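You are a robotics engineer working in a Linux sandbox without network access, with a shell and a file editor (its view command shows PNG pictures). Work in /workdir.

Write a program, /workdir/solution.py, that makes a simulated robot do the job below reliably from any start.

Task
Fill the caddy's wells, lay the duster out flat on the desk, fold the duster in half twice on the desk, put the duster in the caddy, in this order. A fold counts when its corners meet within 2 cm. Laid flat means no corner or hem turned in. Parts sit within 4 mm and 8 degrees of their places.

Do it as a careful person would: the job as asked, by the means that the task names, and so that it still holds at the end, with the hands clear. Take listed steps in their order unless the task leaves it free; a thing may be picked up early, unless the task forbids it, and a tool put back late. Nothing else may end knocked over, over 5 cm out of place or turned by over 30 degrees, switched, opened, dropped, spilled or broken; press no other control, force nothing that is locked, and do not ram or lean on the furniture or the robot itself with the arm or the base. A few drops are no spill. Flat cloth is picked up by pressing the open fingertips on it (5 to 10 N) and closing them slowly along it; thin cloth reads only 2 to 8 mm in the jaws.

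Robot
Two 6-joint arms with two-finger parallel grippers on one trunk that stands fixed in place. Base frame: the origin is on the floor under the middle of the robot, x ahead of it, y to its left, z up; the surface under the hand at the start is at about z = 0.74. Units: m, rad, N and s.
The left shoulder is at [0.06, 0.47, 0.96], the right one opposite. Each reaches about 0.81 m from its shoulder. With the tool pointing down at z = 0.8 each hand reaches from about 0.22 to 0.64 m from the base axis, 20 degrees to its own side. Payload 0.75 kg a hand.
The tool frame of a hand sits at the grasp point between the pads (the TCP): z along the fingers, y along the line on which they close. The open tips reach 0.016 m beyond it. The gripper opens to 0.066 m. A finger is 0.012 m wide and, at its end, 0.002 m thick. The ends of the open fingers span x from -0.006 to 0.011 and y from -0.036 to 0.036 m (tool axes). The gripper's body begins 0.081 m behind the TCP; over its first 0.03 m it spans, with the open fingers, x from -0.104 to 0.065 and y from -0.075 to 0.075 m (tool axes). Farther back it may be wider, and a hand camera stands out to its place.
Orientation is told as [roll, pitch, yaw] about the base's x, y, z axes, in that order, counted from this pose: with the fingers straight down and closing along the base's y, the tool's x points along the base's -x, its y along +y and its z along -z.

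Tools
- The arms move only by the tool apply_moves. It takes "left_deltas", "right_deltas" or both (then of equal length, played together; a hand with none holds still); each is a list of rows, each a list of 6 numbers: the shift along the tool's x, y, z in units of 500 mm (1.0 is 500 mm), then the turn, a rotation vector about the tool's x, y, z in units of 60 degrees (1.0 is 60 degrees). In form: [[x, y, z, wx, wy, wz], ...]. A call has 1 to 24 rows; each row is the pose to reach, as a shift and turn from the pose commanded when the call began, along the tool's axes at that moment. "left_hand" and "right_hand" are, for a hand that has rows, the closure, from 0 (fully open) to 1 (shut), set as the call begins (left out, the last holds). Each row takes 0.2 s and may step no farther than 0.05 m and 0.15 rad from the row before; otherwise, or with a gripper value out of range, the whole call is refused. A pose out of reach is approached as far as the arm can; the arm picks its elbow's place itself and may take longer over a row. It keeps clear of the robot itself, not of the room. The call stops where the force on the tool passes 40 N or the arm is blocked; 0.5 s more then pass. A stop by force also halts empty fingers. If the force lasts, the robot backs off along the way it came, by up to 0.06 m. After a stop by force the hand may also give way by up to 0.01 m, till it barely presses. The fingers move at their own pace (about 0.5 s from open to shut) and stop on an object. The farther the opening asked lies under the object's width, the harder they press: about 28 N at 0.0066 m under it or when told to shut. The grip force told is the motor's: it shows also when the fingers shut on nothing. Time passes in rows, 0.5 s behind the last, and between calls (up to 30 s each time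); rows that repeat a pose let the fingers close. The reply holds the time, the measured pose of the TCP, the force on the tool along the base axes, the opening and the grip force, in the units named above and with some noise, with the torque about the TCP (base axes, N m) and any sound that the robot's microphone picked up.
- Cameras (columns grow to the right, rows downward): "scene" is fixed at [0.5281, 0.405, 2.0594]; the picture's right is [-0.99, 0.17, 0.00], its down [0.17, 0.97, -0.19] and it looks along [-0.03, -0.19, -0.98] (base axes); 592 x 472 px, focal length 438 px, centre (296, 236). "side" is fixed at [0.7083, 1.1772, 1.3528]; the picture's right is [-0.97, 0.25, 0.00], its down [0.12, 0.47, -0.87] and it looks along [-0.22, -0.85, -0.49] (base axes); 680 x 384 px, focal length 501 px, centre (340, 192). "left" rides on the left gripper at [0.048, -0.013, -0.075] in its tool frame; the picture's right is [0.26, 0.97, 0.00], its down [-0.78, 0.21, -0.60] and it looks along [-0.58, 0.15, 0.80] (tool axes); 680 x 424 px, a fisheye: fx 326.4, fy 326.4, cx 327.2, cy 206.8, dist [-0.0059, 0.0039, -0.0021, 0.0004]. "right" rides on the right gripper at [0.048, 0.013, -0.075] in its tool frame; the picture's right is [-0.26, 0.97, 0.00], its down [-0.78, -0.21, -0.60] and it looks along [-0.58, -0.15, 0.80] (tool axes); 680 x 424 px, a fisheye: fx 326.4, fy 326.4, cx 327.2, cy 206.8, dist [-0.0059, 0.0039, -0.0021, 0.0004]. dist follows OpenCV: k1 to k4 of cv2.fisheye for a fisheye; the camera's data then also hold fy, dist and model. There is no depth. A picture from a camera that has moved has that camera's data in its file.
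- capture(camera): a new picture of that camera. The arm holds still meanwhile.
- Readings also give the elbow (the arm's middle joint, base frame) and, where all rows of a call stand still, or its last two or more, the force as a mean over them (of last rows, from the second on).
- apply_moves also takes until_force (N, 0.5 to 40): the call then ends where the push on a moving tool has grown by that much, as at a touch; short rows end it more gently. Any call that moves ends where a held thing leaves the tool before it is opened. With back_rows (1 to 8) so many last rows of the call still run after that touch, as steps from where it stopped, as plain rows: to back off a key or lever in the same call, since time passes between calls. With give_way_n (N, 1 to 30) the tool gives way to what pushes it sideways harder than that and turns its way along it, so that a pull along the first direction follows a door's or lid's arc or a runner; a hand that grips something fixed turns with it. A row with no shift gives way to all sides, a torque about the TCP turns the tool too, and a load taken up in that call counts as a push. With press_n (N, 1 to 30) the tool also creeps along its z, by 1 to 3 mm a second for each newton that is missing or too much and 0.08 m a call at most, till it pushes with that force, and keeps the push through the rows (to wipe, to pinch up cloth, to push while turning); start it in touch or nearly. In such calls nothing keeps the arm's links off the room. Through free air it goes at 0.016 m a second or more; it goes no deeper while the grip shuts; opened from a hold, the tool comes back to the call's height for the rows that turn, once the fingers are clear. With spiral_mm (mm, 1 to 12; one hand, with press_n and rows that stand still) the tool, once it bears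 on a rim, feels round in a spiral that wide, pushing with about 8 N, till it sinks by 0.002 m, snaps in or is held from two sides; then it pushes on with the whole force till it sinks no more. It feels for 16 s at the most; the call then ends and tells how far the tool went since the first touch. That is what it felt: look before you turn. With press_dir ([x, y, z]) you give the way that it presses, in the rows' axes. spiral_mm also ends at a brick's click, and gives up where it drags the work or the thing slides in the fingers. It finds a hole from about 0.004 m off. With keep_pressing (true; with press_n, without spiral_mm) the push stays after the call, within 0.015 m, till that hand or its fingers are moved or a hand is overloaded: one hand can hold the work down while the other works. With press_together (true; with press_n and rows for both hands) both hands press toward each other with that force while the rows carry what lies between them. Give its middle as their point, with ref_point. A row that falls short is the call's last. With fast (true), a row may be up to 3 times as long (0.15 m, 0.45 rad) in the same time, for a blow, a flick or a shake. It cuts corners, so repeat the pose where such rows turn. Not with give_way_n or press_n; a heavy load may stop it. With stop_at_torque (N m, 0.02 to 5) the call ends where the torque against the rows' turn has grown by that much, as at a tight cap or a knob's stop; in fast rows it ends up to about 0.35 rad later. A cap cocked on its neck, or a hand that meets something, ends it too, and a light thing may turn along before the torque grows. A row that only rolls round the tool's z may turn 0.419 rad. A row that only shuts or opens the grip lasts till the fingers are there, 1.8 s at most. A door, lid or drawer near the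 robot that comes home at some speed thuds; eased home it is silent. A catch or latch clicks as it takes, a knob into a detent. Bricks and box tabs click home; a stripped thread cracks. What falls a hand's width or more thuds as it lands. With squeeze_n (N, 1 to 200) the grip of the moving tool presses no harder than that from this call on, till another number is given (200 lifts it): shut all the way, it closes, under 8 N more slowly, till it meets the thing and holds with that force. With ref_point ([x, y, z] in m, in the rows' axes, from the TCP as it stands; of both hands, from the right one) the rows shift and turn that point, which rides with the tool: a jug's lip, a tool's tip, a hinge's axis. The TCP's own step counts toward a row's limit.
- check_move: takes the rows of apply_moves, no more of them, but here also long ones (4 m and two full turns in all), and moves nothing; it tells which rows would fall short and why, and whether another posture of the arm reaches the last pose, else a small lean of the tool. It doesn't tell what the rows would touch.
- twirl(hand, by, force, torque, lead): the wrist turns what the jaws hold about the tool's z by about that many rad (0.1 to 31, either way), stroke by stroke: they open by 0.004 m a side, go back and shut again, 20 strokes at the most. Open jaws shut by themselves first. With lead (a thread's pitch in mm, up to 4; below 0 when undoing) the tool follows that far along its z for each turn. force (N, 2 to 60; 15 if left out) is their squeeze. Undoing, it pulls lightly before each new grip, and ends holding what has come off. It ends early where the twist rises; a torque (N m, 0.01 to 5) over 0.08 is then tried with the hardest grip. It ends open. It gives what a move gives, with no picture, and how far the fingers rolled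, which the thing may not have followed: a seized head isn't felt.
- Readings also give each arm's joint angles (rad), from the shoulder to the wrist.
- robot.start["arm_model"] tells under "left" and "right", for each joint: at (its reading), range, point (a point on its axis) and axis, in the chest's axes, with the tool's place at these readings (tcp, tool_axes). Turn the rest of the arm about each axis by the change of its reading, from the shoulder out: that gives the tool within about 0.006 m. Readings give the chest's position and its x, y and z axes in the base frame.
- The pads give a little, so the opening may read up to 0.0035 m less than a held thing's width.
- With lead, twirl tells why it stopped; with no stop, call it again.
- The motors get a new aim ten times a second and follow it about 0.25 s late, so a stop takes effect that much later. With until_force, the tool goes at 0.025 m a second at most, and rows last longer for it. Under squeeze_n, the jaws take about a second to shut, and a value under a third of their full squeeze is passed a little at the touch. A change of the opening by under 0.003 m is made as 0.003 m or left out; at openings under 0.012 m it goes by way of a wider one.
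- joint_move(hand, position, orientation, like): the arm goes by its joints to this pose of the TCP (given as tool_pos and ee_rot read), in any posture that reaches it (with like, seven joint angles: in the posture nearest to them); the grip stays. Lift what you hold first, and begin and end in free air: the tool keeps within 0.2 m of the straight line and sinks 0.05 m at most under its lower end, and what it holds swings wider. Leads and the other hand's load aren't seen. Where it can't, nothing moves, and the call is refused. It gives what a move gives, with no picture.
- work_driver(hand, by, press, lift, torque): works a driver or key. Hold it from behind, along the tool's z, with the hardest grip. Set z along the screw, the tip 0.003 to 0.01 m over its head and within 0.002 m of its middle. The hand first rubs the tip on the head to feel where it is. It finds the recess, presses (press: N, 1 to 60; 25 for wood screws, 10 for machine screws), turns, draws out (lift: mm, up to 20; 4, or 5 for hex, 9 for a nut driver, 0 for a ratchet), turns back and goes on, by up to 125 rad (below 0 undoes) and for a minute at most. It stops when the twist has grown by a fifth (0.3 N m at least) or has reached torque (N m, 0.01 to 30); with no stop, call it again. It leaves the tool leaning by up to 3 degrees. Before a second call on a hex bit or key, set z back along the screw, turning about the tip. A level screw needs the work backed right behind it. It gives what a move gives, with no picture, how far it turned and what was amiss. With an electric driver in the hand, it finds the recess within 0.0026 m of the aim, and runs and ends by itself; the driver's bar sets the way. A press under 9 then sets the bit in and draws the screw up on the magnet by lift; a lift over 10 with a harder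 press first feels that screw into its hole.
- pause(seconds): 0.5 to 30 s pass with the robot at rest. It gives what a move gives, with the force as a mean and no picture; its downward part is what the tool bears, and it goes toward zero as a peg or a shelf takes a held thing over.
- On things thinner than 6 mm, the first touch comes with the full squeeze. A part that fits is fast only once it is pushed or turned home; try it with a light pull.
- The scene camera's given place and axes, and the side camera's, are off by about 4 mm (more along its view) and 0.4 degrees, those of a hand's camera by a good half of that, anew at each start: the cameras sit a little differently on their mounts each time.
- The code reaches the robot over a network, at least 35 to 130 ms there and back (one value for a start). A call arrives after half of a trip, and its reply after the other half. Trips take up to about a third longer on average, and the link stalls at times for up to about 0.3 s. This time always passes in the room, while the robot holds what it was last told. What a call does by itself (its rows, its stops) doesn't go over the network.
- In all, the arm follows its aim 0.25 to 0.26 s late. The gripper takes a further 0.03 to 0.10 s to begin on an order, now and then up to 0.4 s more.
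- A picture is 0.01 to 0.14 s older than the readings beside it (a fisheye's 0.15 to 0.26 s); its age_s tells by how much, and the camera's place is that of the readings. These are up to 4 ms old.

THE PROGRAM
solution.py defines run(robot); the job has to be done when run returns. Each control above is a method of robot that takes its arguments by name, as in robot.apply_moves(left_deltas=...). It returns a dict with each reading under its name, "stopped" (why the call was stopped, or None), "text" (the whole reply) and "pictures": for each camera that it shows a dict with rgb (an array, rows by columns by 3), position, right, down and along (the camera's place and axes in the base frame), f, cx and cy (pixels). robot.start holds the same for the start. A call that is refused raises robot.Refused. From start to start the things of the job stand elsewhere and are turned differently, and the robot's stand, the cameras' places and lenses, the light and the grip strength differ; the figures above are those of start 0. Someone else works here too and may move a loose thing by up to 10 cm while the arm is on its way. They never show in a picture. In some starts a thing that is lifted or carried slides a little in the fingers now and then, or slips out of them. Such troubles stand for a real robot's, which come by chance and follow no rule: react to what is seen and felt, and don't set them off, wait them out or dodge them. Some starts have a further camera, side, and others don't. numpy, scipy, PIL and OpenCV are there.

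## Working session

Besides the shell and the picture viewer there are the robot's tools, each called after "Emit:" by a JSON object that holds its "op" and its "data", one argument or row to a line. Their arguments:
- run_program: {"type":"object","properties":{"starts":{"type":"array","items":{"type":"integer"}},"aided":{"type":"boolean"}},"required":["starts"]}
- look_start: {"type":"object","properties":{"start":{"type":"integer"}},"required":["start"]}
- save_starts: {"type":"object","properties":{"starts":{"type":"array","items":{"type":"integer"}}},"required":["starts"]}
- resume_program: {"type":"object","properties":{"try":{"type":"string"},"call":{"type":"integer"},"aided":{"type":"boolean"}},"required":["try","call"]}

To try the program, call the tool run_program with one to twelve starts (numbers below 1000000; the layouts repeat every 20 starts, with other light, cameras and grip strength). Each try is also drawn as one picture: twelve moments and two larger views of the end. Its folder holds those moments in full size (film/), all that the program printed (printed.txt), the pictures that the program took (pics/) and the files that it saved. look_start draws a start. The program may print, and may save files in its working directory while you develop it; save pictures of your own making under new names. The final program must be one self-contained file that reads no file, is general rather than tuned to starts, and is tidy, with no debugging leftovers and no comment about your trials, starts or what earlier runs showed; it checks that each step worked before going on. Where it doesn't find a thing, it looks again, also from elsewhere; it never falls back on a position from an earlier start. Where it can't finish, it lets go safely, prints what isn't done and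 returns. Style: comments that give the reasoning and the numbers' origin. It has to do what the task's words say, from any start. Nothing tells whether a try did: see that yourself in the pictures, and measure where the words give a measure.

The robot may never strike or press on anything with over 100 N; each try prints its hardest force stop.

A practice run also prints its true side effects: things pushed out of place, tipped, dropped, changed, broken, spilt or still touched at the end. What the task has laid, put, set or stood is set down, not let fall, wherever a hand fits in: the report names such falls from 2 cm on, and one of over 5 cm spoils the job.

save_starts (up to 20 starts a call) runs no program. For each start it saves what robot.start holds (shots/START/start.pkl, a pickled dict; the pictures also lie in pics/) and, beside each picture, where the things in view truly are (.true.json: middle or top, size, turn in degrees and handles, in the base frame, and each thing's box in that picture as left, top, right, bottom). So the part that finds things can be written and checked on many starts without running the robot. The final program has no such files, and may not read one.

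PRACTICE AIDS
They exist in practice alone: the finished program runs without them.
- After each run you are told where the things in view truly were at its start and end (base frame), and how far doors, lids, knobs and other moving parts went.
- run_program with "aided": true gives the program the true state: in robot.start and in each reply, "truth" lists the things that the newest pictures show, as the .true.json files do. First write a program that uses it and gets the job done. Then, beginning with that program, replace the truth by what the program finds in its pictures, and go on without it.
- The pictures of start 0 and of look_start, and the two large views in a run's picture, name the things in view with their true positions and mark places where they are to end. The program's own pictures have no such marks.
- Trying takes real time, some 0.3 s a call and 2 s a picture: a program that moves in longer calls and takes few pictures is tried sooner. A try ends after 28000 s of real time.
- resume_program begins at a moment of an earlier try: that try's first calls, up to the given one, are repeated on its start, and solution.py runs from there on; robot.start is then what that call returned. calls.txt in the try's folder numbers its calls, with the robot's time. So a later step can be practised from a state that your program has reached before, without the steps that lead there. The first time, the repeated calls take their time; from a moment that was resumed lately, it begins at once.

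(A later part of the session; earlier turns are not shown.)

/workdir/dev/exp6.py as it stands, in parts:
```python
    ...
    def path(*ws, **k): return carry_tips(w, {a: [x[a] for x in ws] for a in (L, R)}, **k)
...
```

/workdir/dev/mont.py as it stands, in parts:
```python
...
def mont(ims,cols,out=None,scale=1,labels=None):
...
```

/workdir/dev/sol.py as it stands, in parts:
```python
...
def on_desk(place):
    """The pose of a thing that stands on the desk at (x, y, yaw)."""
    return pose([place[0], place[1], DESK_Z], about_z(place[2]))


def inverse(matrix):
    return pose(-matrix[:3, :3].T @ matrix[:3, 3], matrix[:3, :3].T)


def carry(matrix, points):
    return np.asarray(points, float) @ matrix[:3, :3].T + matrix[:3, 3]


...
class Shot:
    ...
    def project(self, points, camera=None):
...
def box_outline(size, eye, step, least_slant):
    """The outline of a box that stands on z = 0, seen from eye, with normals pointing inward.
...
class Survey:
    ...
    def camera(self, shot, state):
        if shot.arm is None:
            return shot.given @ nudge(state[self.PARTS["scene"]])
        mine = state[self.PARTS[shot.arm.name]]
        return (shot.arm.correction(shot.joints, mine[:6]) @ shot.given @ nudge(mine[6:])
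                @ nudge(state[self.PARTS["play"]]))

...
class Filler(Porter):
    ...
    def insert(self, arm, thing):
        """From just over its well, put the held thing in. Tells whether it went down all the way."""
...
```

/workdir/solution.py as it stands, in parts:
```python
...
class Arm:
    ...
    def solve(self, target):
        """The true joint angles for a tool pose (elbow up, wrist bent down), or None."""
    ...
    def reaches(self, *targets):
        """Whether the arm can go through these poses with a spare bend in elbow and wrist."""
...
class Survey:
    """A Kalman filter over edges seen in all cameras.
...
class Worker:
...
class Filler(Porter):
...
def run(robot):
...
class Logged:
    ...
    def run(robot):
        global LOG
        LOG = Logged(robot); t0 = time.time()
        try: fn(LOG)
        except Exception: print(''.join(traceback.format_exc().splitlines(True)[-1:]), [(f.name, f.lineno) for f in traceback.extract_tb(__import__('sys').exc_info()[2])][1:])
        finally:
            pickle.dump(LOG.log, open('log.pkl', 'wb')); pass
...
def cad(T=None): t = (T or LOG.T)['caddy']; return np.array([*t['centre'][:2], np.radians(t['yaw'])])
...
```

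```bash
cd /workdir; cat dev/whole.py dev/exp17.py dev/logger.py dev/replay.py dev/fake.py dev/t_calls.py dev/t_snap.py dev/ed.py dev/mont.py
```

```text
def mm(*vs): return ' '.join('(%s)' % ','.join('%d' % round(x * 1000) for x in v) for v in vs)
def K(): return np.array(LOG.T['duster']['own_corners'])
def cad(T=None): t = (T or LOG.T)['caddy']; return np.array([*t['centre'][:2], np.radians(t['yaw'])])
def dd(v): return '(%d,%d,%d)' % (v[0] * 1000, v[1] * 1000, np.degrees(wrap(v[2])))
class Job(Job):
    notes = []; cams = (); I = [0, 1, 2, 3]
    def note(self, *a): self.notes.append(' '.join(map(str, a)))
    def tell(self, *a): say(*a, *self.notes); self.notes.clear()
    def calibrate(self): super().calibrate()
    def see_held(self, *a):
        r = super().see_held(*a); self.looks = getattr(self, 'looks', 0) + 1
        if r is None: self.note('unseen')
        return r
    def move_thing(self, thing, plan, to_well):
        self.looks = 0; super().move_thing(thing, plan, to_well); t = LOG.T[thing.name]
        self.note('%s%s%d/%d' % (thing.name[:3], '' if to_well else '>desk', np.degrees(np.arccos(-plan[1][2, 2])), self.looks) + ('' if thing.in_well or not to_well else ' NOT@%d ' % len(LOG.log) + mm(carry(inverse(on_desk(cad())), t['centre']) - [*WELLS[thing.name][0], .005 + thing.size[2] / 2]) + ' tilt %d' % t['tilt']))
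    def hunt(self, thing): self.note('HUNT', thing.name[:3]); return super().hunt(thing)
    def slide_caddy(self, goal, *a):
        self.note('[caddy' + dd(goal - self.survey.caddy)); ok = super().slide_caddy(goal, *a); self.note(dd(goal - self.survey.caddy) + ']'); return ok
    def stroke(self, goal): self.note('s'); super().stroke(goal)
    def fill_wells(self):
        try: super().fill_wells()
        finally: self.tell('FILL')
    def take(self, *ps):
        ok = super().take(*ps); self.note(('' if ok else 'MISS@%d ' % len(LOG.log)) + '/'.join('%.0f' % (p.arm.width * 1000) for p in ps)); return ok
    def look_closely(self, *a, **k):
        r = super().look_closely(*a, **k)
        if r is None: self.note('blind@%d' % len(LOG.log))
        return r
    def give_up(self, arms): self.note('GIVEUP@%d' % len(LOG.log), [round(a.width * 1000, 1) for a in arms]); super().give_up(arms)
    def pull_corner(self, h): self.note('drag' if h < .1 else 'TOSS'); super().pull_corner(h)
    def slide(self, goal, n): self.note('slide' + mm(goal - self.cloth.middle)); return super().slide(goal, n)
    def lift_and_lay(self, *a): self.note('far' if a[2] else 'near'); super().lift_and_lay(*a); self.note('I' if self.turn_over else 'O')
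    def spread_more(self): self.note('|%.2f' % LOG.T['duster']['lies_open'] + ('a%.3f' % (self.cloth.area / DUSTER_SIDE ** 2) if LOG.T['duster']['lies_open'] > .97 else '')); super().spread_more()
    def spread(self, plan):
        try: r = super().spread(plan); self.note('|%.2f a%.3f' % (LOG.T['duster']['lies_open'], self.cloth.area / DUSTER_SIDE ** 2)); return r
        finally: self.tell('FLAT')
    def sides(self):
        c = self.rectangle_seen(.03); return None if c is None else mm(sides_of(c))
    def snap(self):
        if 'side' in LOG.start['pictures']: LOG.capture(camera='side')
    def find_corner(self, arm, guess, reach):
        r = super().find_corner(arm, guess, reach)
        if r is not None and reach < .02: self.note('c' + mm(r - K()[self.I[0 if arm is self.right else 3], :2]))
        return r
    def fold_once(self, *a):
        k = K(); n = [norm(k[:, :2] - x).argmin() for x in self.rectangle_seen()]; self.I = [n[1], n[0], n[3], n[2]]   # L1 L2 L3 L4
        self.hung = [0, 0]; r = super().fold_once(*a); self.note('hung %.1f/%.1f' % (self.hung[1] * 1e3, self.hung[0] * 1e3)); return r
    def pairs(self):
        k = K()[self.I, :2]; s = self.spine if self.spine is not None else np.array([0, 1.]); r = (k - k.mean(0)) @ np.array([-left_of(s), s]).T
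        return 'max %d ' % round(1000 * norm(k[:, None] - k).max()) + mm(*r)
    def see_folded(self, layers):
        r = super().see_folded(layers); k = K()[self.I]; self.snap()
        if layers == 4 and r is not None: self.by_spine(r)
        self.tell('F%d' % (layers // 2), 'ok' if r is not None else 'BAD', mm((k[1] - k[0])[:2], (k[2] - k[3])[:2]) if layers == 2 else self.pairs(), self.sides()); return r
    def swivel(self, *a): self.note('swivel'); return super().swivel(*a)
    def stow(self, *a):
        ok = super().stow(*a); self.see_duster(4)
        self.note('STOW', ok, self.lies_in_tray(), mm(carry(inverse(on_desk(cad())), LOG.T['duster']['centre'])[:2] - TRAY_MIDDLE), 'top %d' % (LOG.T['duster']['top_z'] * 1000 - 740)); return ok
    def put_caddy_back(self):
        try: super().put_caddy_back()
        finally: self.overview(); self.tell('END', dd(cad() - cad(LOG.start_truth)), self.pairs())
import hashlib
def variant_of(table, salt=0):
    return table[int(hashlib.md5(np.asarray(LOG.start['pictures']['scene']['rgb']).tobytes() + bytes([salt])).hexdigest(), 16) % len(table)]
class X(Job):
    def stow(self, pinch, keys):
        lead = self.lead
        def slow(k, *a, **o):
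            ks = k[pinch.arm]
            for part in (ks[:2], ks[2:3], ks[3:4], ks[4:]):
                if not lead({pinch.arm: part}, *a, **o): return False
                LOG.capture(camera='side' if 'side' in LOG.start['pictures'] else 'scene')
            return True
        self.lead = slow
        try: return super().stow(pinch, keys)
        finally: del self.lead
def run(robot):
    global BITE, SPINE_BITE, DRAW_HEIGHT
    t0 = time.time(); w = X(robot); w.calibrate(); w.fill_wells()
    try:
        for n in range(5):
            if time.time() - t0 > 3000: break
            if n:
                w.see_duster(2)
                if w.cloth.area < 0.7 * DUSTER_SIDE ** 2: w.shake_out()
            BITE, SPINE_BITE, DRAW_HEIGHT = variant_of([.016, .019, .022], n), variant_of([.03, .045], 10 + n), variant_of([.055, .055, .08, .08, .17], 20 + n)
            w.note('VAR', BITE, SPINE_BITE, DRAW_HEIGHT)
            try: w.fold_and_stow()
            except Trouble as e: w.note(e)
            if w.notes: w.tell('--')
        w.put_caddy_back()
    finally:
        if w.notes: w.tell('END')
import pickle, time, traceback
np.set_printoptions(precision=3, suppress=True, linewidth=200)
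class Logged:
    def __init__(s, r):
        s.r = r; s.start = dict(r.start)
        if 'left_tool_pos' not in s.start: s.start = dict(r.pause(seconds=0.5))
        if 'left' not in s.start.get('pictures', {}):
            caps = [r.capture(camera=c) for c in ('left', 'right', 'scene')]
            s.start['pictures'] = {k: v for c in caps for k, v in c['pictures'].items()}; s.start['pictures']['side'] = None
            s.start['truth'] = [t for c in caps for t in c.get('truth', [])]
        r = type('R', (), dict(start=s.start, Refused=r.Refused)); s.Refused = r.Refused; s.log = [('start', None, r.start)]; s.T = {}; s.t = 0
        s.see(r.start); s.start_truth = dict(s.T)
    def see(s, o):
        s.t = o.get('t', s.t)
        for t in o.get('truth', []): s.T[t['name'] + ('_top' if 'top' in t else '')] = t
    def __getattr__(s, n):
        def f(**k):
            try: o = getattr(s.r, n)(**k)
            except s.r.Refused as e:
                s.log.append((n, k, {'refused': str(e)})); print('  [call %d refused: %s]' % (len(s.log) - 1, e)); raise
            s.log.append((n, k, o)); s.see(o)
            if o.get('stopped') and 'held thing' not in o['stopped']: print('  [call %d stopped: %s]' % (len(s.log) - 1, o['stopped'][8:70]))
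            return o
        return f
def logged(fn):
    def run(robot):
        global LOG
        LOG = Logged(robot); t0 = time.time()
        try: fn(LOG)
        except Exception: print(''.join(traceback.format_exc().splitlines(True)[-1:]), [(f.name, f.lineno) for f in traceback.extract_tb(__import__('sys').exc_info()[2])][1:])
        finally:
            pickle.dump(LOG.log, open('log.pkl', 'wb')); pass
    return run
def say(*a): print('%3d %5.0fs' % (len(LOG.log) - 1, LOG.t), *a)
import sys,pickle; sys.path.insert(0,'/workdir/dev')
import numpy as np, sol
np.set_printoptions(precision=3, suppress=True, linewidth=200)
class Replay:
    def __init__(s,run):
        s.log=pickle.load(open(f'/workdir/runs/{run}/log.pkl','rb')); s.start=s.log[0][2]; s.i=0; s.Refused=Exception
    def __getattr__(s,n):
        def f(**k):
            s.i+=1
            while s.log[s.i][0]!=n and n=='capture': s.i+=1
            if s.log[s.i][0]!=n: s.i-=1; return next(o for m,_,o in s.log[s.i::-1] if 'left_tool_pos' in o)
            return s.log[s.i][2]
        return f
def truths(o): return {t['name']+('_top' if 'top' in t else ''):t for t in o.get('truth',[])}
def shots(run,cams=('scene',),skip=10):
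    """calibrate on the first pictures, then yield (call, shot, truth, worker)"""
    r=Replay(run); w=sol.Worker(r); s=w.survey; n=0; T={}; seen={}
    for i,(name,k,o) in enumerate(r.log):
        T=dict(T,**truths(o))
        if 'left_tool_pos' in o: w.body.note(o)
        if name!='capture' or k['camera']=='side': continue
        n+=1; arm={'left':w.left,'right':w.right}.get(k['camera'])
        if n>skip and k['camera'] not in cams: continue
        shot=sol.Shot(o['pictures'][k['camera']],arm); s.reset('play',0,[.0008]*3+[.004]*3); shot.pose=s.camera(shot,s.state)
        if n==1: s.find_desk(shot)
        elif n==2: s.find_caddy(shot)
        elif n<=skip: seen[arm]=s.fit(shot,20 if seen.get(arm) else 45,n<10) or seen.get(arm)
        else: yield i,shot,T,w
# a kinematic stand-in robot, to catch exceptions and unreachable poses without the simulator
from replay import *
from scipy.spatial.transform import Rotation
def patch(w):
    b=w.body
    def play(commands,openings=None,**k):
        for a,rows in commands.items():
            a.aim_joints=rows[-1]; a.aim=a.forward(rows[-1]); a.joints=getattr(a,'goal_joints',rows[-1]); a.read=a.forward(a.joints); a.force=np.array([0,0,11.])
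            if openings and a in openings: a.width=max(openings[a],.003)
    def swing(a,t): play({a:a.commands([t])})
    b.play=play; b.swing=swing; w.look_closely=lambda *a,**k: np.zeros(2); w.give_up=lambda a: print('GIVEUP')
import sys,pickle,numpy as np
log=pickle.load(open(f'/workdir/runs/{sys.argv[1]}/log.pkl','rb'))
for i in range(int(sys.argv[2]),int(sys.argv[3])+1):
    n,k,o=log[i]
    if 'left_tool_pos' not in o: print(i,n,k,o if 'refused' in o else ''); continue
    s=' '.join('%s %s f%s w%.1f g%.0f'%(a[0],np.round(np.array(o[a+'_tool_pos'])*1000).astype(int).tolist(),np.round(o[a+'_force']).astype(int).tolist(),o[a+'_width']*1000,o[a+'_grip_force']) for a in ('left','right'))
    print(i,n[:7],{a:(len(b) if isinstance(b,list) else b if isinstance(b,str) else round(b,2)) for a,b in k.items() if a not in('position','orientation','like')},s,(o['stopped'] or '')[:70])
import sys,pickle,cv2,numpy as np
sys.path.insert(0,'/workdir/dev')
from mont import mont
def crop(run,calls,cam='side',half=70,zoom=3):
    log=pickle.load(open(f'/workdir/runs/{run}/log.pkl','rb')); out=[];lab=[]
    for i,(n,k,o) in enumerate(log):
        if n=='capture' and k['camera']==cam and calls[0]<=i<=calls[1]:
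            p=o['pictures'][cam]; rgb=np.asarray(p['rgb']); t=[t for t in o.get('truth',[]) if t['name']=='duster']
            if not t: continue
            c=np.array(t[0]['centre'])-p['position']; z=c@p['along']; u,v=p['cx']+p['f']*(c@p['right'])/z,p['cy']+p['f']*(c@p['down'])/z
            im=cv2.warpAffine(rgb[...,::-1].copy(),np.array([[zoom,0,zoom*(half-u)],[0,zoom,zoom*(half-v)]],float),(2*half*zoom,2*half*zoom),flags=cv2.INTER_CUBIC)
            for j,q in enumerate(t[0]['own_corners']):
                c=np.array(q)-p['position']; z=c@p['along']; a,b=p['cx']+p['f']*(c@p['right'])/z,p['cy']+p['f']*(c@p['down'])/z
                cv2.circle(im,(int(zoom*(half+a-u)),int(zoom*(half+b-v))),2,[(0,0,255),(0,160,0),(255,0,0),(255,0,255)][j],-1)
            out.append(im);lab.append(f'{run[-3:]}:{i}')
    return out,lab
if __name__=='__main__':
    ims=[];labs=[]
    for a in sys.argv[3:]:
        r,lo,hi=a.split(':'); o,l=crop(r,(int(lo),int(hi)),sys.argv[1]); ims+=o;labs+=l
    mont(ims,int(sys.argv[2]),'/tmp/m.png',1,labs); print(labs)
def sub(f,a,b):
    s=open(f).read(); assert a in s,(f,a); open(f,'w').write(s.replace(a,b))
def cut(f,a,b,new):
    s=open(f).read(); i=s.index(a); j=s.index(b,i) if b else len(s); open(f,'w').write(s[:i]+new+s[j:])
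import sys,cv2,numpy as np
def mont(ims,cols,out=None,scale=1,labels=None):
    h=max(i.shape[0] for i in ims); w=max(i.shape[1] for i in ims)
    rows=(len(ims)+cols-1)//cols
    M=np.zeros((rows*h,cols*w,3),np.uint8)
    for k,i in enumerate(ims):
        i=i.copy()
        if labels: cv2.putText(i,str(labels[k]),(5,20),0,0.6,(0,0,255),2)
        r,c=divmod(k,cols); M[r*h:r*h+i.shape[0],c*w:c*w+i.shape[1]]=i
    if scale!=1: M=cv2.resize(M,None,fx=scale,fy=scale,interpolation=cv2.INTER_AREA if scale<1 else cv2.INTER_CUBIC)
    if out: cv2.imwrite(out,M)
    return M
if __name__=='__main__':
    out=sys.argv[1]; cols=int(sys.argv[2]); sc=float(sys.argv[3]); fs=sys.argv[4:]
    mont([cv2.imread(f) for f in fs],cols,out,sc,labels=[f.split('/')[-1][:-4] for f in fs])
```

```bash
cd /workdir; cat runs/030_start301/printed.txt | cut -c1-220 | head -40; ls runs/030_start301 | head; ls runs/030_start301/pics | wc -l; echo; tail -12 runs/030_start300/printed.txt | cut -c1-260
```

```text
  [call 169 stopped: in row 19 (right hand): the force on the tool passed its limit]
508   590s FILL [caddy(20,-99,-59) s (1,-3,0)] pum17/4 pot17/5 dry17/5 unseen pol17/1 NOT@172 (-36,-361,-5) tilt 0 pol25/0 NOT@185 (-36,-361,-5) tilt 0 pol25/3 NOT@211 (-39,-358,-5) tilt 0 pol25/0 NOT@225 (-39,-358,-5) t
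<run_path>.Trouble: not all things could be put in their wells
 [('run', 2499), ('fill_wells', 2440), ('fill_wells', 1725)]
calls.txt
film
film.png
log.pkl
pics
printed.txt
solution.py
298

618   856s F2 ok max 22 (-7,2) (-5,-6) (-1,-3) (13,7) (156,148,161,163) swivel
626   869s F2 ok max 23 (-7,2) (-6,-6) (-1,-3) (13,7) (157,150,161,164) slide(-17,-108)
649   897s F2 ok max 17 (-7,3) (-5,-2) (4,-9) (7,8) (151,169,174,152) 8 STOW True True (15,-1) top 41
797  1144s FLAT TOSS 5 VAR 0.016 0.045 0.055 |0.32 drag 7 |0.32 drag 3 |0.37 far 6/8 O |0.57 near 3/3 I |0.94 near 3/5 O |1.00a1.000 near 8/4 O |1.00a0.995 near 3/4 I |0.98 a0.991
  [call 822 stopped: in row 3 (left hand): the force on the tool passed its limit a]
827  1184s F1 ok (5,-4) (-2,-8) (155,317,153,311) 3/5 c(0,0) c(3,-1) hung 2.6/2.6
845  1208s F2 ok max 11 (-5,1) (-1,-4) (3,-4) (2,7) (151,150,163,159) 7
854  1228s F2 ok max 14 (-4,-1) (1,-4) (3,-4) (-1,9) (156,160,159,155) swivel
862  1240s F2 ok max 14 (-3,0) (1,-5) (3,-4) (-1,9) (157,161,159,161) slide(-7,-97)
886  1265s -- 14 the caddy isn't to be seen
<run_path>.Trouble: the caddy isn't to be seen
 [('run', 2504), ('see_duster', 1946), ('overview', 1178), ('find_caddy', 1189)]
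```

```bash
cd /workdir; python3 dev/t_calls.py 030_start301 155 212 | cut -c1-230; cat runs/030_start301/printed.txt | cut -c200-900 | sed -n 2p; python3 - <<'E'
import pickle
log=pickle.load(open('/workdir/runs/030_start301/log.pkl','rb'))
for t in log[0][2]['truth']: print(t['name'],t.get('centre',t.get('top')),t.get('yaw'))
E
```

```text
155 apply_m {'right_deltas': 4} l [128, 233, 1079] f[0, 0, 0] w66.0 g0 r [671, -391, 1005] f[-23, -4, -7] w42.3 g0 
156 joint_m {'hand': 'right'} l [128, 233, 1079] f[0, 0, -1] w66.0 g0 r [123, -225, 1083] f[4, 6, 3] w42.3 g0 
157 capture {'camera': 'scene'} 
158 apply_m {'right_deltas': 1, 'right_hand': 0.03} l [128, 233, 1079] f[0, 0, 0] w66.0 g0 r [121, -227, 1083] f[2, 6, 4] w64.3 g0 
159 joint_m {'hand': 'right'} l [128, 233, 1079] f[-1, -1, 1] w66.0 g0 r [304, -251, 933] f[0, 1, 5] w64.3 g0 
160 apply_m {'right_deltas': 4} l [128, 233, 1079] f[0, 0, -1] w66.0 g0 r [305, -253, 871] f[2, 1, 5] w64.3 g0 
161 capture {'camera': 'right'} 
162 apply_m {'right_deltas': 4} l [128, 233, 1079] f[0, 0, 0] w66.0 g0 r [312, -238, 813] f[-6, -4, 4] w64.3 g0 
163 apply_m {'right_deltas': 2} l [128, 233, 1079] f[-1, -1, 0] w66.0 g0 r [314, -237, 815] f[8, 4, -5] w64.3 g0 
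164 capture {'camera': 'right'} 
165 apply_m {'right_deltas': 3} l [128, 233, 1079] f[-1, 0, 0] w66.0 g0 r [311, -237, 814] f[-8, -3, 1] w64.3 g0 
166 apply_m {'squeeze_n': 200, 'right_deltas': 2, 'right_hand': 1.0} l [128, 233, 1079] f[0, 0, 1] w66.0 g0 r [311, -237, 814] f[-7, -4, 2] w37.0 g30 
167 apply_m {'right_deltas': 20} l [128, 233, 1079] f[0, 0, 0] w66.0 g0 r [640, -188, 872] f[-17, -3, 1] w23.0 g30 
168 capture {'camera': 'right'} 
169 apply_m {'right_deltas': 19} l [128, 233, 1079] f[0, 0, 0] w66.0 g0 r [317, -227, 857] f[-1, 0, 4] w23.0 g30 stopped in row 19 (right hand): the force on the tool passed its limit
170 apply_m {'right_deltas': 2, 'right_hand': 0.24} l [128, 233, 1079] f[0, 0, 0] w66.0 g0 r [316, -228, 856] f[-4, -2, -1] w50.0 g0 
171 apply_m {'right_deltas': 2} l [128, 233, 1079] f[0, -1, 0] w66.0 g0 r [315, -226, 921] f[0, 0, -6] w50.0 g0 
172 apply_m {'right_deltas': 3} l [128, 233, 1079] f[0, -1, 0] w66.0 g0 r [312, -224, 1008] f[0, 0, -6] w50.0 g0 
173 joint_m {'hand': 'right'} l [128, 233, 1079] f[0, -1, 0] w66.0 g0 r [122, -227, 1081] f[1, 1, -6] w50.0 g0 
174 capture {'camera': 'scene'} 
175 capture {'camera': 'scene'} 
176 joint_m {'hand': 'right'} l [128, 233, 1079] f[0, 0, -1] w66.0 g0 r [296, -243, 938] f[1, 1, 4] w50.0 g0 
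177 apply_m {'right_deltas': 2} l [128, 233, 1079] f[-1, 0, 0] w66.0 g0 r [296, -244, 936] f[-7, -5, -4] w50.0 g0 
178 capture {'camera': 'right'} 
179 apply_m {'right_deltas': 1, 'right_hand': 0.03} l [128, 233, 1079] f[0, -1, 0] w66.0 g0 r [296, -244, 936] f[-7, -5, -3] w64.0 g0 
180 joint_m {'hand': 'right'} l [128, 233, 1079] f[0, 0, 0] w66.0 g0 r [310, -253, 935] f[8, 5, 0] w64.0 g0 
181 apply_m {'right_deltas': 4} l [128, 233, 1079] f[0, -1, 0] w66.0 g0 r [313, -257, 868] f[3, -1, 4] w64.0 g0 
182 capture {'camera': 'right'} 
183 apply_m {'right_deltas': 2, 'right_hand': 0.0} l [128, 233, 1079] f[-1, 0, 0] w66.0 g0 r [313, -257, 867] f[2, 0, 4] w64.0 g0 
184 apply_m {'right_deltas': 2} l [128, 233, 1079] f[0, 0, 0] w66.0 g0 r [311, -255, 929] f[0, 0, -7] w64.0 g0 
185 apply_m {'right_deltas': 2} l [128, 233, 1079] f[0, 0, 0] w66.0 g0 r [308, -253, 1004] f[0, 0, -6] w64.0 g0 
186 joint_m {'hand': 'right'} l [128, 233, 1079] f[0, -1, 0] w66.0 g0 r [121, -228, 1081] f[0, 1, -7] w64.0 g0 
187 capture {'camera': 'scene'} 
188 joint_m {'hand': 'right'} l [128, 233, 1079] f[0, 0, 1] w66.0 g0 r [297, -243, 937] f[1, 1, 5] w64.0 g0 
189 apply_m {'right_deltas': 2} l [128, 233, 1079] f[0, 0, 0] w66.0 g0 r [297, -243, 936] f[0, 0, 2] w64.0 g0 
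190 capture {'camera': 'right'} 
191 apply_m {'right_deltas': 1, 'right_hand': 0.03} l [128, 233, 1079] f[1, 1, 1] w66.0 g0 r [297, -243, 935] f[-2, 0, 3] w64.0 g0 
192 joint_m {'hand': 'right'} l [128, 233, 1079] f[0, 0, 0] w66.0 g0 r [312, -252, 936] f[8, 6, 1] w64.0 g0 
193 apply_m {'right_deltas': 4} l [128, 233, 1079] f[0, -1, 0] w66.0 g0 r [314, -255, 869] f[2, 0, 6] w64.0 g0 
194 capture {'camera': 'right'} 
195 apply_m {'right_deltas': 4} l [128, 233, 1079] f[-1, 0, 0] w66.0 g0 r [320, -230, 815] f[-7, -4, 3] w64.0 g0 
196 capture {'camera': 'right'} 
197 apply_m {'right_deltas': 2} l [128, 233, 1079] f[0, 0, 0] w66.0 g0 r [321, -232, 816] f[8, 4, -5] w64.0 g0 
198 apply_m {'right_deltas': 2} l [128, 233, 1079] f[0, 0, 0] w66.0 g0 r [318, -232, 815] f[-2, -2, 3] w64.0 g0 
199 apply_m {'squeeze_n': 200, 'right_deltas': 2, 'right_hand': 1.0} l [128, 233, 1079] f[0, -1, 0] w66.0 g0 r [318, -231, 815] f[-2, -1, 5] w37.0 g30 
200 apply_m {'right_deltas': 21} l [128, 233, 1079] f[0, 0, 0] w66.0 g0 r [673, -231, 866] f[-18, -8, -1] w36.5 g29 
201 capture {'camera': 'right'} 
202 apply_m {'right_deltas': 1} l [128, 233, 1079] f[0, -1, 0] w66.0 g0 r [673, -230, 866] f[18, 8, -4] w36.5 g29 
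203 apply_m {'right_deltas': 5} l [128, 233, 1079] f[0, 0, 0] w66.0 g0 r [673, -230, 858] f[6, 2, 3] w36.5 g29 
204 capture {'camera': 'right'} 
205 apply_m {'right_deltas': 21} l [128, 233, 1079] f[0, 0, 0] w66.0 g0 r [320, -230, 829] f[2, 1, 4] w36.5 g30 
206 capture {'camera': 'right'} 
207 apply_m {'right_deltas': 1} l [128, 233, 1079] f[0, 0, 0] w66.0 g0 r [320, -231, 821] f[1, 1, 4] w36.5 g29 
208 apply_m {'right_deltas': 4} l [128, 233, 1079] f[0, 1, 0] w66.0 g0 r [322, -231, 815] f[2, 0, 9] w36.5 g29 
209 apply_m {'right_deltas': 2, 'right_hand': 0.24} l [128, 233, 1079] f[-1, 1, 0] w66.0 g0 r [321, -232, 812] f[-2, 0, 4] w49.5 g0 
210 apply_m {'right_deltas': 2} l [128, 233, 1079] f[0, 0, 0] w66.0 g0 r [321, -230, 872] f[-2, 0, -7] w49.5 g0 
211 apply_m {'right_deltas': 4} l [128, 233, 1079] f[0, 1, 1] w66.0 g0 r [316, -226, 1005] f[1, 0, -6] w49.5 g0 
212 joint_m {'hand': 'right'} l [128, 233, 1079] f[-1, -1, 0] w66.0 g0 r [121, -226, 1080] f[2, 0, -6] w49.5 g0 
T@225 (-39,-358,-5) tilt 0 pol25/3 NOT@252 (-41,-356,-5) tilt 0 pol25/0 NOT@267 (-41,-356,-5) tilt 0 pol25/4 NOT@295 (-35,-362,-5) tilt 0 pol25/2 NOT@319 (-33,-363,-5) tilt 0 pol25/3 NOT@346 (-34,-361,-5) tilt 0 pol25/4 NOT@375 (-42,-352,-5) tilt 0 pol25/2 NOT@398 (-43,-349,-5) tilt 0 pol25/3 NOT@425 (-42,-348,-5) tilt 0 pol25/2 NOT@448 (-39,-348,-5) tilt 0 pol25/2 NOT@470 (-33,-348,-5) tilt 0 pol25/2 NOT@492 (34,-434,-43) tilt 90 pol>desk42/0
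caddy [0.543, -0.214, 0.76] -20.0
polish bottle [0.307, -0.236, 0.797] -46.0
pot brush [0.32, -0.346, 0.776] -39.0
pumice block [0.33, -0.063, 0.775] -124.0
dry sponge [0.422, 0.044, 0.782] 104.0
duster [0.443, 0.437, 0.763] None
desk [0.599, 0.19, 0.74] 90.0
caddy [0.532, -0.246, 0.745] -20.0
```

```bash
cd /workdir; ls runs/030_start300/pics | tail -8; python3 dev/t_calls.py 030_start300 872 886 | cut -c1-200
```

```text
925_scene.json
925_scene.png
926_scene.json
926_scene.png
927_scene.json
927_scene.png
928_scene.json
928_scene.png
872 capture {'camera': 'side'} 
873 apply_m {'right_deltas': 9} l [131, 235, 1079] f[2, -2, 0] w50.1 g0 r [495, -270, 812] f[-13, -3, 2] w8.3 g27 
874 capture {'camera': 'side'} 
875 apply_m {'right_deltas': 7} l [131, 235, 1079] f[1, -2, 0] w50.1 g0 r [548, -328, 812] f[-16, -2, 2] w8.3 g27 
876 capture {'camera': 'side'} 
877 apply_m {'right_deltas': 5} l [131, 235, 1079] f[1, -2, -1] w50.1 g0 r [559, -340, 777] f[-11, -2, 10] w8.5 g28 
878 capture {'camera': 'side'} 
879 apply_m {'right_deltas': 1, 'right_hand': 0.48} l [131, 235, 1079] f[1, -2, 0] w50.1 g0 r [561, -341, 773] f[1, 0, 6] w34.4 g0 
880 apply_m {'right_deltas': 5} l [131, 235, 1079] f[0, -2, 1] w50.1 g0 r [559, -340, 862] f[0, 0, -6] w34.6 g0 
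881 apply_m {'right_deltas': 4} l [131, 235, 1079] f[1, -3, 0] w50.1 g0 r [559, -338, 997] f[-17, -5, -6] w34.6 g0 
882 joint_m {'hand': 'right'} l [131, 235, 1079] f[1, -1, 1] w50.1 g0 r [125, -232, 1085] f[3, 7, 6] w34.6 g0 
883 capture {'camera': 'scene'} 
884 capture {'camera': 'scene'} 
885 capture {'camera': 'scene'} 
886 capture {'camera': 'scene'} 
```

```bash
cd /workdir; cat > dev/t_pics.py <<'E'
import sys,pickle,cv2,numpy as np
sys.path.insert(0,'/workdir/dev')
from mont import mont
# t_pics.py COLS SCALE RUN:call,call ...
ims=[];labs=[]
for a in sys.argv[3:]:
    r,cs=a.split(':'); log=pickle.load(open(f'/workdir/runs/{r}/log.pkl','rb'))
    for c in map(int,cs.split(',')):
        while log[c][0]!='capture': c+=1
        p=log[c][2]['pictures'][log[c][1]['camera']]; ims.append(np.asarray(p['rgb'])[...,::-1].copy()); labs.append(f'{r[-3:]}:{c}')
mont(ims,int(sys.argv[1]),'/tmp/m.png',float(sys.argv[2]),labs)
E
python3 dev/t_pics.py 3 0.75 030_start301:168,182,201,204,224 030_start300:884
```

```text
(no output)
```

View /tmp/m.png

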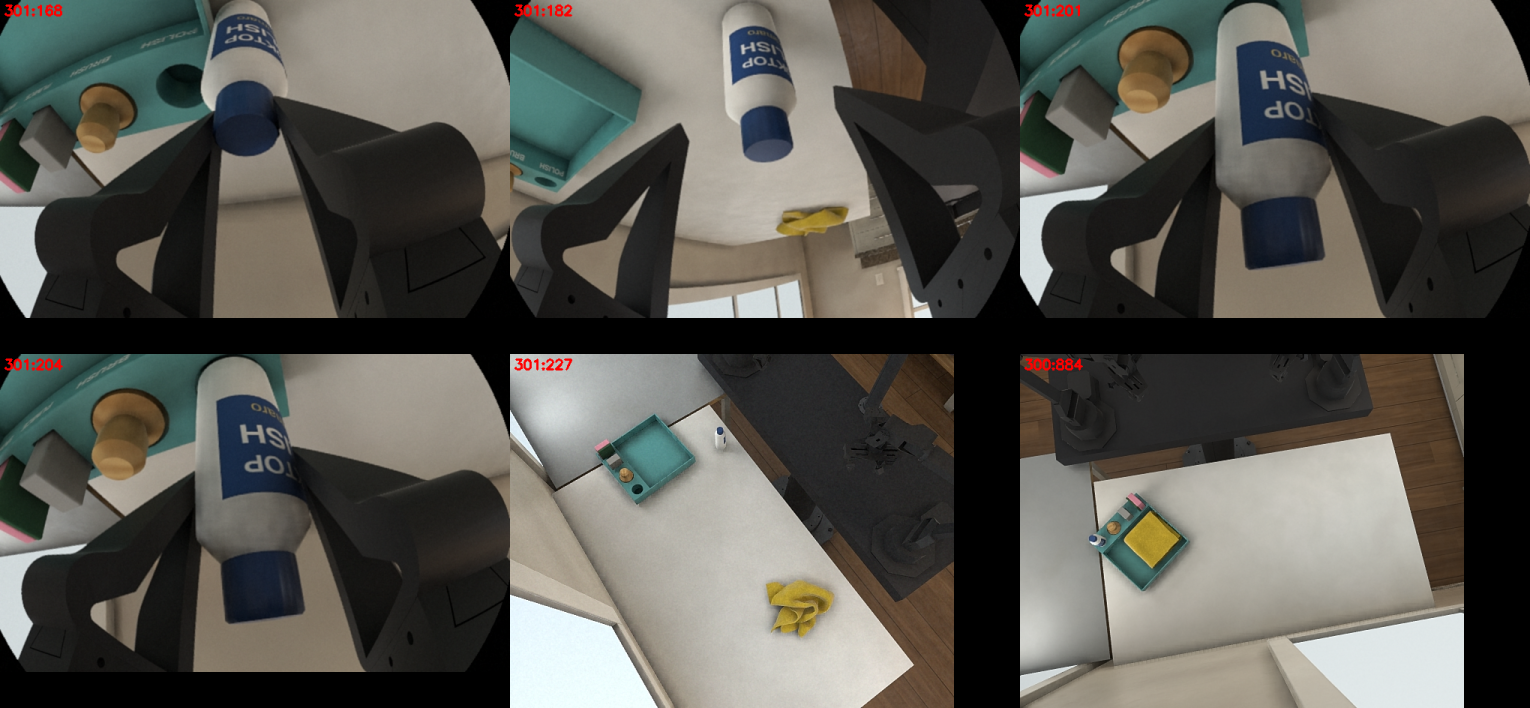

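```bash
cd /workdir; cat > dev/rerun.py <<'E'
# run a try's own program against its log, up to a call; gives the Job as it then was
import sys,pickle,importlib.util,io,contextlib,os,numpy as np
np.set_printoptions(precision=3, suppress=True, linewidth=200)
class Stop(BaseException): pass
class Refused(Exception): pass
def rerun(run,upto,hook=None,quiet=True):
    log=pickle.load(open(f'/workdir/runs/{run}/log.pkl','rb'))
    spec=importlib.util.spec_from_file_location('old',f'/workdir/runs/{run}/solution.py'); m=importlib.util.module_from_spec(spec); sys.modules['old']=m; spec.loader.exec_module(m)
    class R:
        start=log[0][2]; i=0
        def __getattr__(s,n):
            def f(**k):
                s.i+=1
                if s.i>upto: raise Stop
                assert log[s.i][0]==n,(s.i,n,log[s.i][0])
                if 'refused' in log[s.i][2]: raise Refused(log[s.i][2]['refused'])
                return log[s.i][2]
            return f
    R.Refused=Refused; r=R(); jobs=[]
    init=m.Worker.__init__
    def grab(s,*a): init(s,*a); jobs.append(s)
    m.Worker.__init__=grab; m.pickle=type('P',(),dict(dump=lambda *a:None))
    if hook: hook(m,r)
    os.chdir('/tmp')
    try:
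        with contextlib.redirect_stdout(io.StringIO()) if quiet else contextlib.nullcontext(): m.run(r)
    except Stop: pass
    return m,jobs[0],log
E
cat > /tmp/a.py <<'E'
import sys; sys.path.insert(0,'/workdir/dev')
from rerun import *
def hook(m,r):
    sc=m.Worker.see_caddy; sh=m.Filler.see_held; ah=m.Filler.aim_held; sg=m.Survey.sightings
    def see_caddy(s,*a):
        o=sc(s,*a)
        if r.i>160: print(r.i,'fitted',o.fitted,'share %.2f'%s.survey.share,file=sys.stderr)
        return o
    def sightings(s,*a):
        o=sg(s,*a); s.share=o[1]; return o
    def aim_held(s,arm,*a):
        o=ah(s,arm,*a)
        if r.i>160: print(r.i,'reach',arm.reaches(o),arm.solve(o),file=sys.stderr)
        return o
    m.Worker.see_caddy=see_caddy; m.Filler.aim_held=aim_held; m.Survey.sightings=sightings
rerun('030_start301',330,hook)
E
cat > /tmp/b.py <<'E'
import sys; sys.path.insert(0,'/workdir/dev')
from rerun import *
def hook(m,r):
    sg=m.Survey.sightings; ft=m.Survey.fit
    def sightings(s,*a):
        o=sg(s,*a); s.share=o[1]; return o
    def fit(s,shot,reach,*a):
        o=ft(s,shot,reach,*a)
        if shot.arm is None and r.i>560: print(r.i,o,reach,'share %.2f'%s.share,s.caddy,m.cad(),file=sys.stderr)
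        return o
    m.Survey.sightings=sightings; m.Survey.fit=fit
rerun('030_start300',886,hook)
E
(time python3 /tmp/a.py) 2>&1 | tail -40 > /tmp/a.out & (python3 /tmp/b.py 2>&1 | tail -14 > /tmp/b.out); wait; cat /tmp/a.out /tmp/b.out
```

```text
168 fitted False share 0.24
201 fitted True share 0.46
201 reach True [ 0.41   0.938  0.813 -0.153  0.957  0.37 ]
204 fitted False share 0.92
206 reach True [ 0.566  0.21   2.348  0.918  0.438 -1.669]
242 fitted True share 0.44
242 reach True [ 0.414  0.93   0.822 -0.171  0.953  0.381]
245 fitted False share 0.35
247 reach True [ 0.571  0.2    2.354  0.934  0.418 -1.652]
282 fitted True share 0.45
282 reach True [ 0.411  0.939  0.807 -0.16   0.966  0.376]
285 fitted True share 0.44
285 reach True [ 0.409  0.935  0.816 -0.155  0.958  0.37 ]
288 fitted False share 0.42
290 reach True [ 0.572  0.22   2.29   0.697  0.504 -1.458]
312 fitted False share 0.92
314 reach True [ 0.558  0.163  2.378  0.916  0.432 -1.634]

real	0m17.242s
user	0m16.488s
sys	0m0.483s
650 True 6 share 0.91 [ 0.509 -0.338  2.297] [ 0.506 -0.335  2.286]
667 True 6 share 0.90 [ 0.509 -0.338  2.297] [ 0.506 -0.335  2.286]
681 True 6 share 0.90 [ 0.509 -0.338  2.298] [ 0.506 -0.335  2.286]
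694 True 6 share 0.90 [ 0.509 -0.338  2.298] [ 0.506 -0.335  2.286]
715 True 6 share 0.90 [ 0.509 -0.338  2.298] [ 0.506 -0.335  2.286]
734 True 6 share 0.90 [ 0.509 -0.338  2.297] [ 0.506 -0.335  2.286]
753 True 6 share 0.90 [ 0.509 -0.338  2.298] [ 0.506 -0.335  2.286]
772 True 6 share 0.90 [ 0.509 -0.338  2.298] [ 0.506 -0.335  2.286]
797 True 6 share 0.90 [ 0.509 -0.338  2.297] [ 0.506 -0.335  2.286]
826 True 6 share 0.90 [ 0.509 -0.338  2.298] [ 0.506 -0.335  2.286]
844 True 6 share 0.90 [ 0.509 -0.338  2.298] [ 0.506 -0.335  2.286]
853 True 6 share 0.90 [ 0.509 -0.338  2.298] [ 0.506 -0.335  2.286]
861 True 6 share 0.90 [ 0.509 -0.338  2.298] [ 0.506 -0.335  2.286]
883 False 6 share 0.34 [ 0.509 -0.338  2.298] [ 0.519 -0.354  2.234]
```

```bash
cd /workdir; cat > /tmp/a.py <<'E'
import sys; sys.path.insert(0,'/workdir/dev')
from rerun import *
import cv2
from mont import mont
ims=[]
def hook(m,r):
    sg=m.Survey.sightings; ft=m.Survey.fit
    def sightings(s,shot,state,reach,wc):
        o=sg(s,shot,state,reach,wc); s.last=(o,state.copy()); return o
    def fit(s,shot,reach,*a):
        o=ft(s,shot,reach,*a)
        if r.i in (168,201,245) and reach==12:
            (found,share),state=s.last; im=np.uint8(np.clip(shot.colour*200,0,255))[...,::-1].copy(); im[shot.hidden>0]//=2
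            cam=s.camera(shot,state); cad=m.on_desk(state[30:33])
            out=m.box_outline(m.CADDY_SIZE,m.carry(m.inverse(cad),cam[:3,3]),.007,.3)
            for e in (out,m.CADDY_RIMS):
                for p in shot.project(m.carry(cad,e[0]),cam): cv2.circle(im,tuple(np.int32(np.clip(p,-999,9999)).tolist()),2,(0,0,255),-1)
            for part,pts,pix,ac in found:
                for p in pix: cv2.circle(im,tuple(np.int32(p).tolist()),1,(0,255,255),-1)
            ims.append(im)
        return o
    m.Survey.sightings=sightings; m.Survey.fit=fit
rerun('030_start301',250,hook)
mont(ims,2,'/tmp/m.png')
E
python3 /tmp/a.py
```

```text
(no output)
```

View /tmp/m.png

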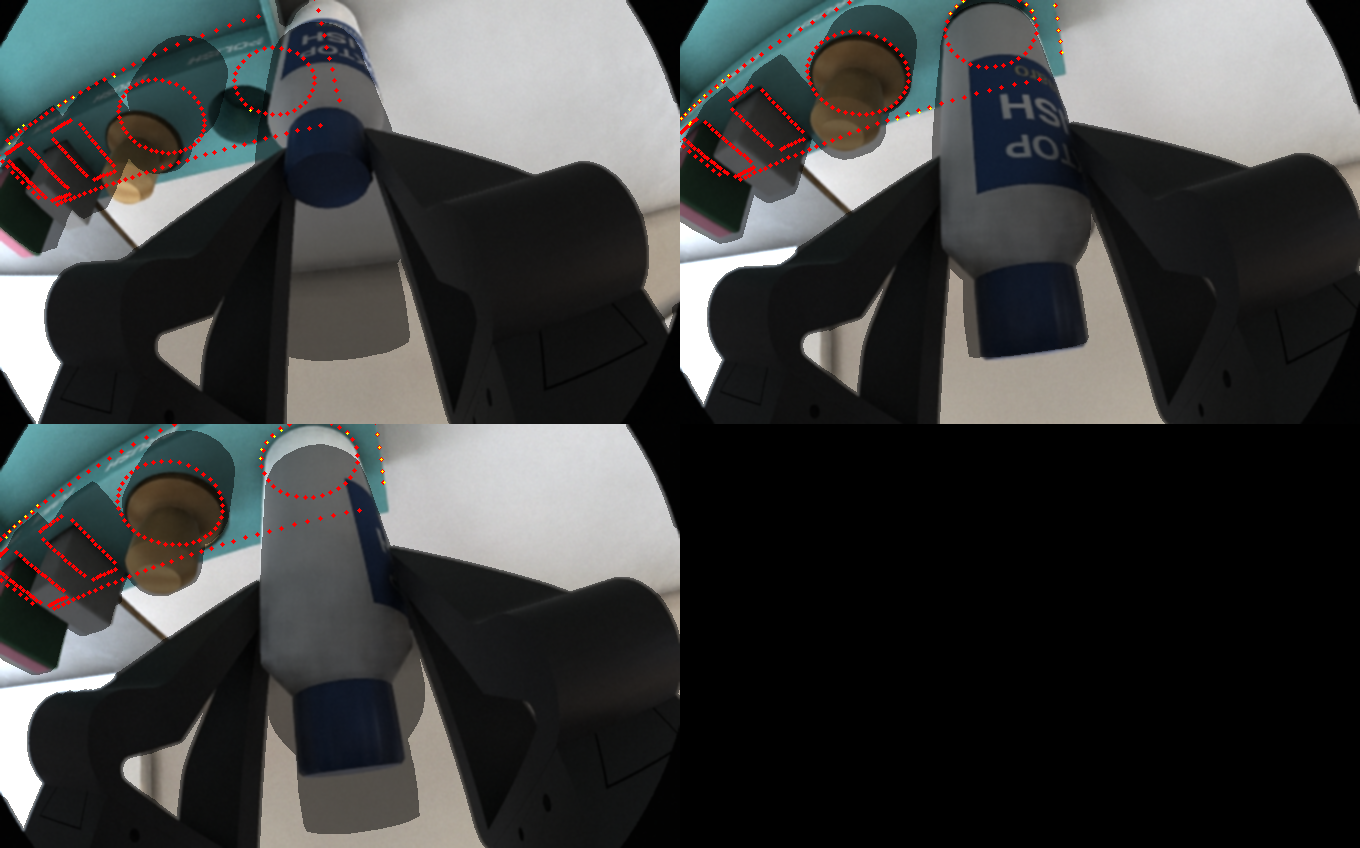

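```bash
cd /workdir; for s in 224 238; do head -c 700 runs/028_start$s/printed.txt; echo; python3 - <<E
import pickle
log=pickle.load(open('/workdir/runs/028_start$s/log.pkl','rb'))
print(len(log),[(t['name'],t.get('centre',t.get('top')),t.get('yaw')) for t in log[0][2]['truth']])
print([(i,k['camera'][0]) for i,(n,k,o) in enumerate(log) if n=='capture'][:75])
E
done
```

```text
132   134s FILL HUNT pum
Not done: filling the wells; spreading, folding and stowing the duster (the pumice block isn't to be seen).
134   134s END (0,0,0) (92,165,132,156,197,19 [caddy(0,0,0) (0,0,0)]

135 [('caddy', [0.577, -0.357, 0.76], 35.0), ('polish bottle', [0.339, -0.032, 0.797], -63.0), ('pot brush', [0.287, -0.382, 0.776], 130.0), ('pumice block', [0.275, -0.234, 0.775], 178.0), ('dry sponge', [0.333, -0.173, 0.782], 18.0), ('duster', [0.31, 0.287, 0.762], None), ('desk', [0.499, 0.09, 0.74], 90.0), ('caddy', [0.596, -0.385, 0.745], 35.0)]
[(3, 's'), (4, 's'), (7, 'r'), (10, 'r'), (13, 'r'), (16, 'r'), (20, 'l'), (23, 'l'), (26, 'l'), (29, 'l'), (31, 's'), (34, 'r'), (37, 'r'), (40, 'r'), (43, 'r'), (46, 'r'), (49, 'r'), (52, 'r'), (55, 'r'), (58, 'r'), (61, 'r'), (64, 'r'), (67, 'r'), (72, 'r'), (75, 'r'), (78, 'r'), (81, 'r'), (84, 'r'), (89, 'r'), (92, 'l'), (98, 'l'), (101, 'r'), (104, 'r'), (107, 'r'), (110, 'r'), (116, 'l'), (119, 'r'), (122, 'r'), (125, 'l'), (128, 'l'), (133, 's'), (134, 's')]
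330   343s FILL [caddy(-60,-160,0) s (-5,-5,0)] pot0/7 pol0/3 pum>desk51/1 pum0/5 [caddy(-20,0,0) s (-6,5,2)] [caddy(-20,-20,0) s (-7,0,2)] [caddy(-20,0,9) s (-2,3,0)] [caddy(-20,-20,0) s (-7,0,3)] [caddy(0,-19,9) s (-7,-1,3)] [caddy(-20,0,9) s (2,3,1)]
Not done: filling the wells; spreading, folding and stowing the duster (not all things could be put in their wells).
375   385s END (-6,-13,0) (111,175,149,165,212,2 [caddy(124,223,-16) s s (6,10,0)]

376 [('caddy', [0.591, 0.066, 0.76], 112.0), ('polish bottle', [0.284, -0.068, 0.797], 121.0), ('pot brush', [0.307, -0.238, 0.776], -111.0), ('pumice block', [0.354, 0.134, 0.775], 35.0), ('dry sponge', [0.296, 0.003, 0.782], -100.0), ('duster', [0.468, 0.536, 0.766], None), ('desk', [0.599, 0.29, 0.74], 90.0), ('caddy', [0.623, 0.079, 0.745], 112.0)]
[(4, 's'), (5, 's'), (8, 'r'), (11, 'r'), (14, 'r'), (17, 'r'), (21, 'l'), (24, 'l'), (27, 'l'), (30, 'l'), (32, 's'), (35, 'r'), (38, 'r'), (41, 'r'), (44, 'r'), (48, 'l'), (53, 's'), (55, 's'), (57, 's'), (59, 's'), (61, 's'), (63, 's'), (70, 's'), (71, 's'), (74, 'r'), (77, 'r'), (81, 'r'), (84, 'r'), (88, 'r'), (91, 'r'), (94, 'r'), (97, 'r'), (100, 'r'), (103, 'r'), (106, 'r'), (109, 'r'), (112, 's'), (116, 'r'), (119, 'r'), (125, 'r'), (128, 'r'), (131, 'r'), (134, 'r'), (137, 's'), (141, 'l'), (145, 'l'), (150, 'l'), (157, 's'), (160, 'r'), (164, 'r'), (166, 'r'), (170, 'r'), (173, 'r'), (176, 'r'), (179, 'r'), (182, 'r'), (185, 'r'), (188, 's'), (189, 's'), (190, 's'), (191, 's'), (192, 's'), (196, 'r'), (203, 's'), (205, 's'), (207, 's'), (209, 's'), (214, 's'), (215, 's'), (216, 's'), (220, 'r'), (227, 's'), (229, 's'), (231, 's'), (233, 's')]
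```

```bash
cd /workdir; python3 dev/t_pics.py 3 0.8 028_start224:31,34,40,46 028_start238:32,189
```

```text
(no output)
```

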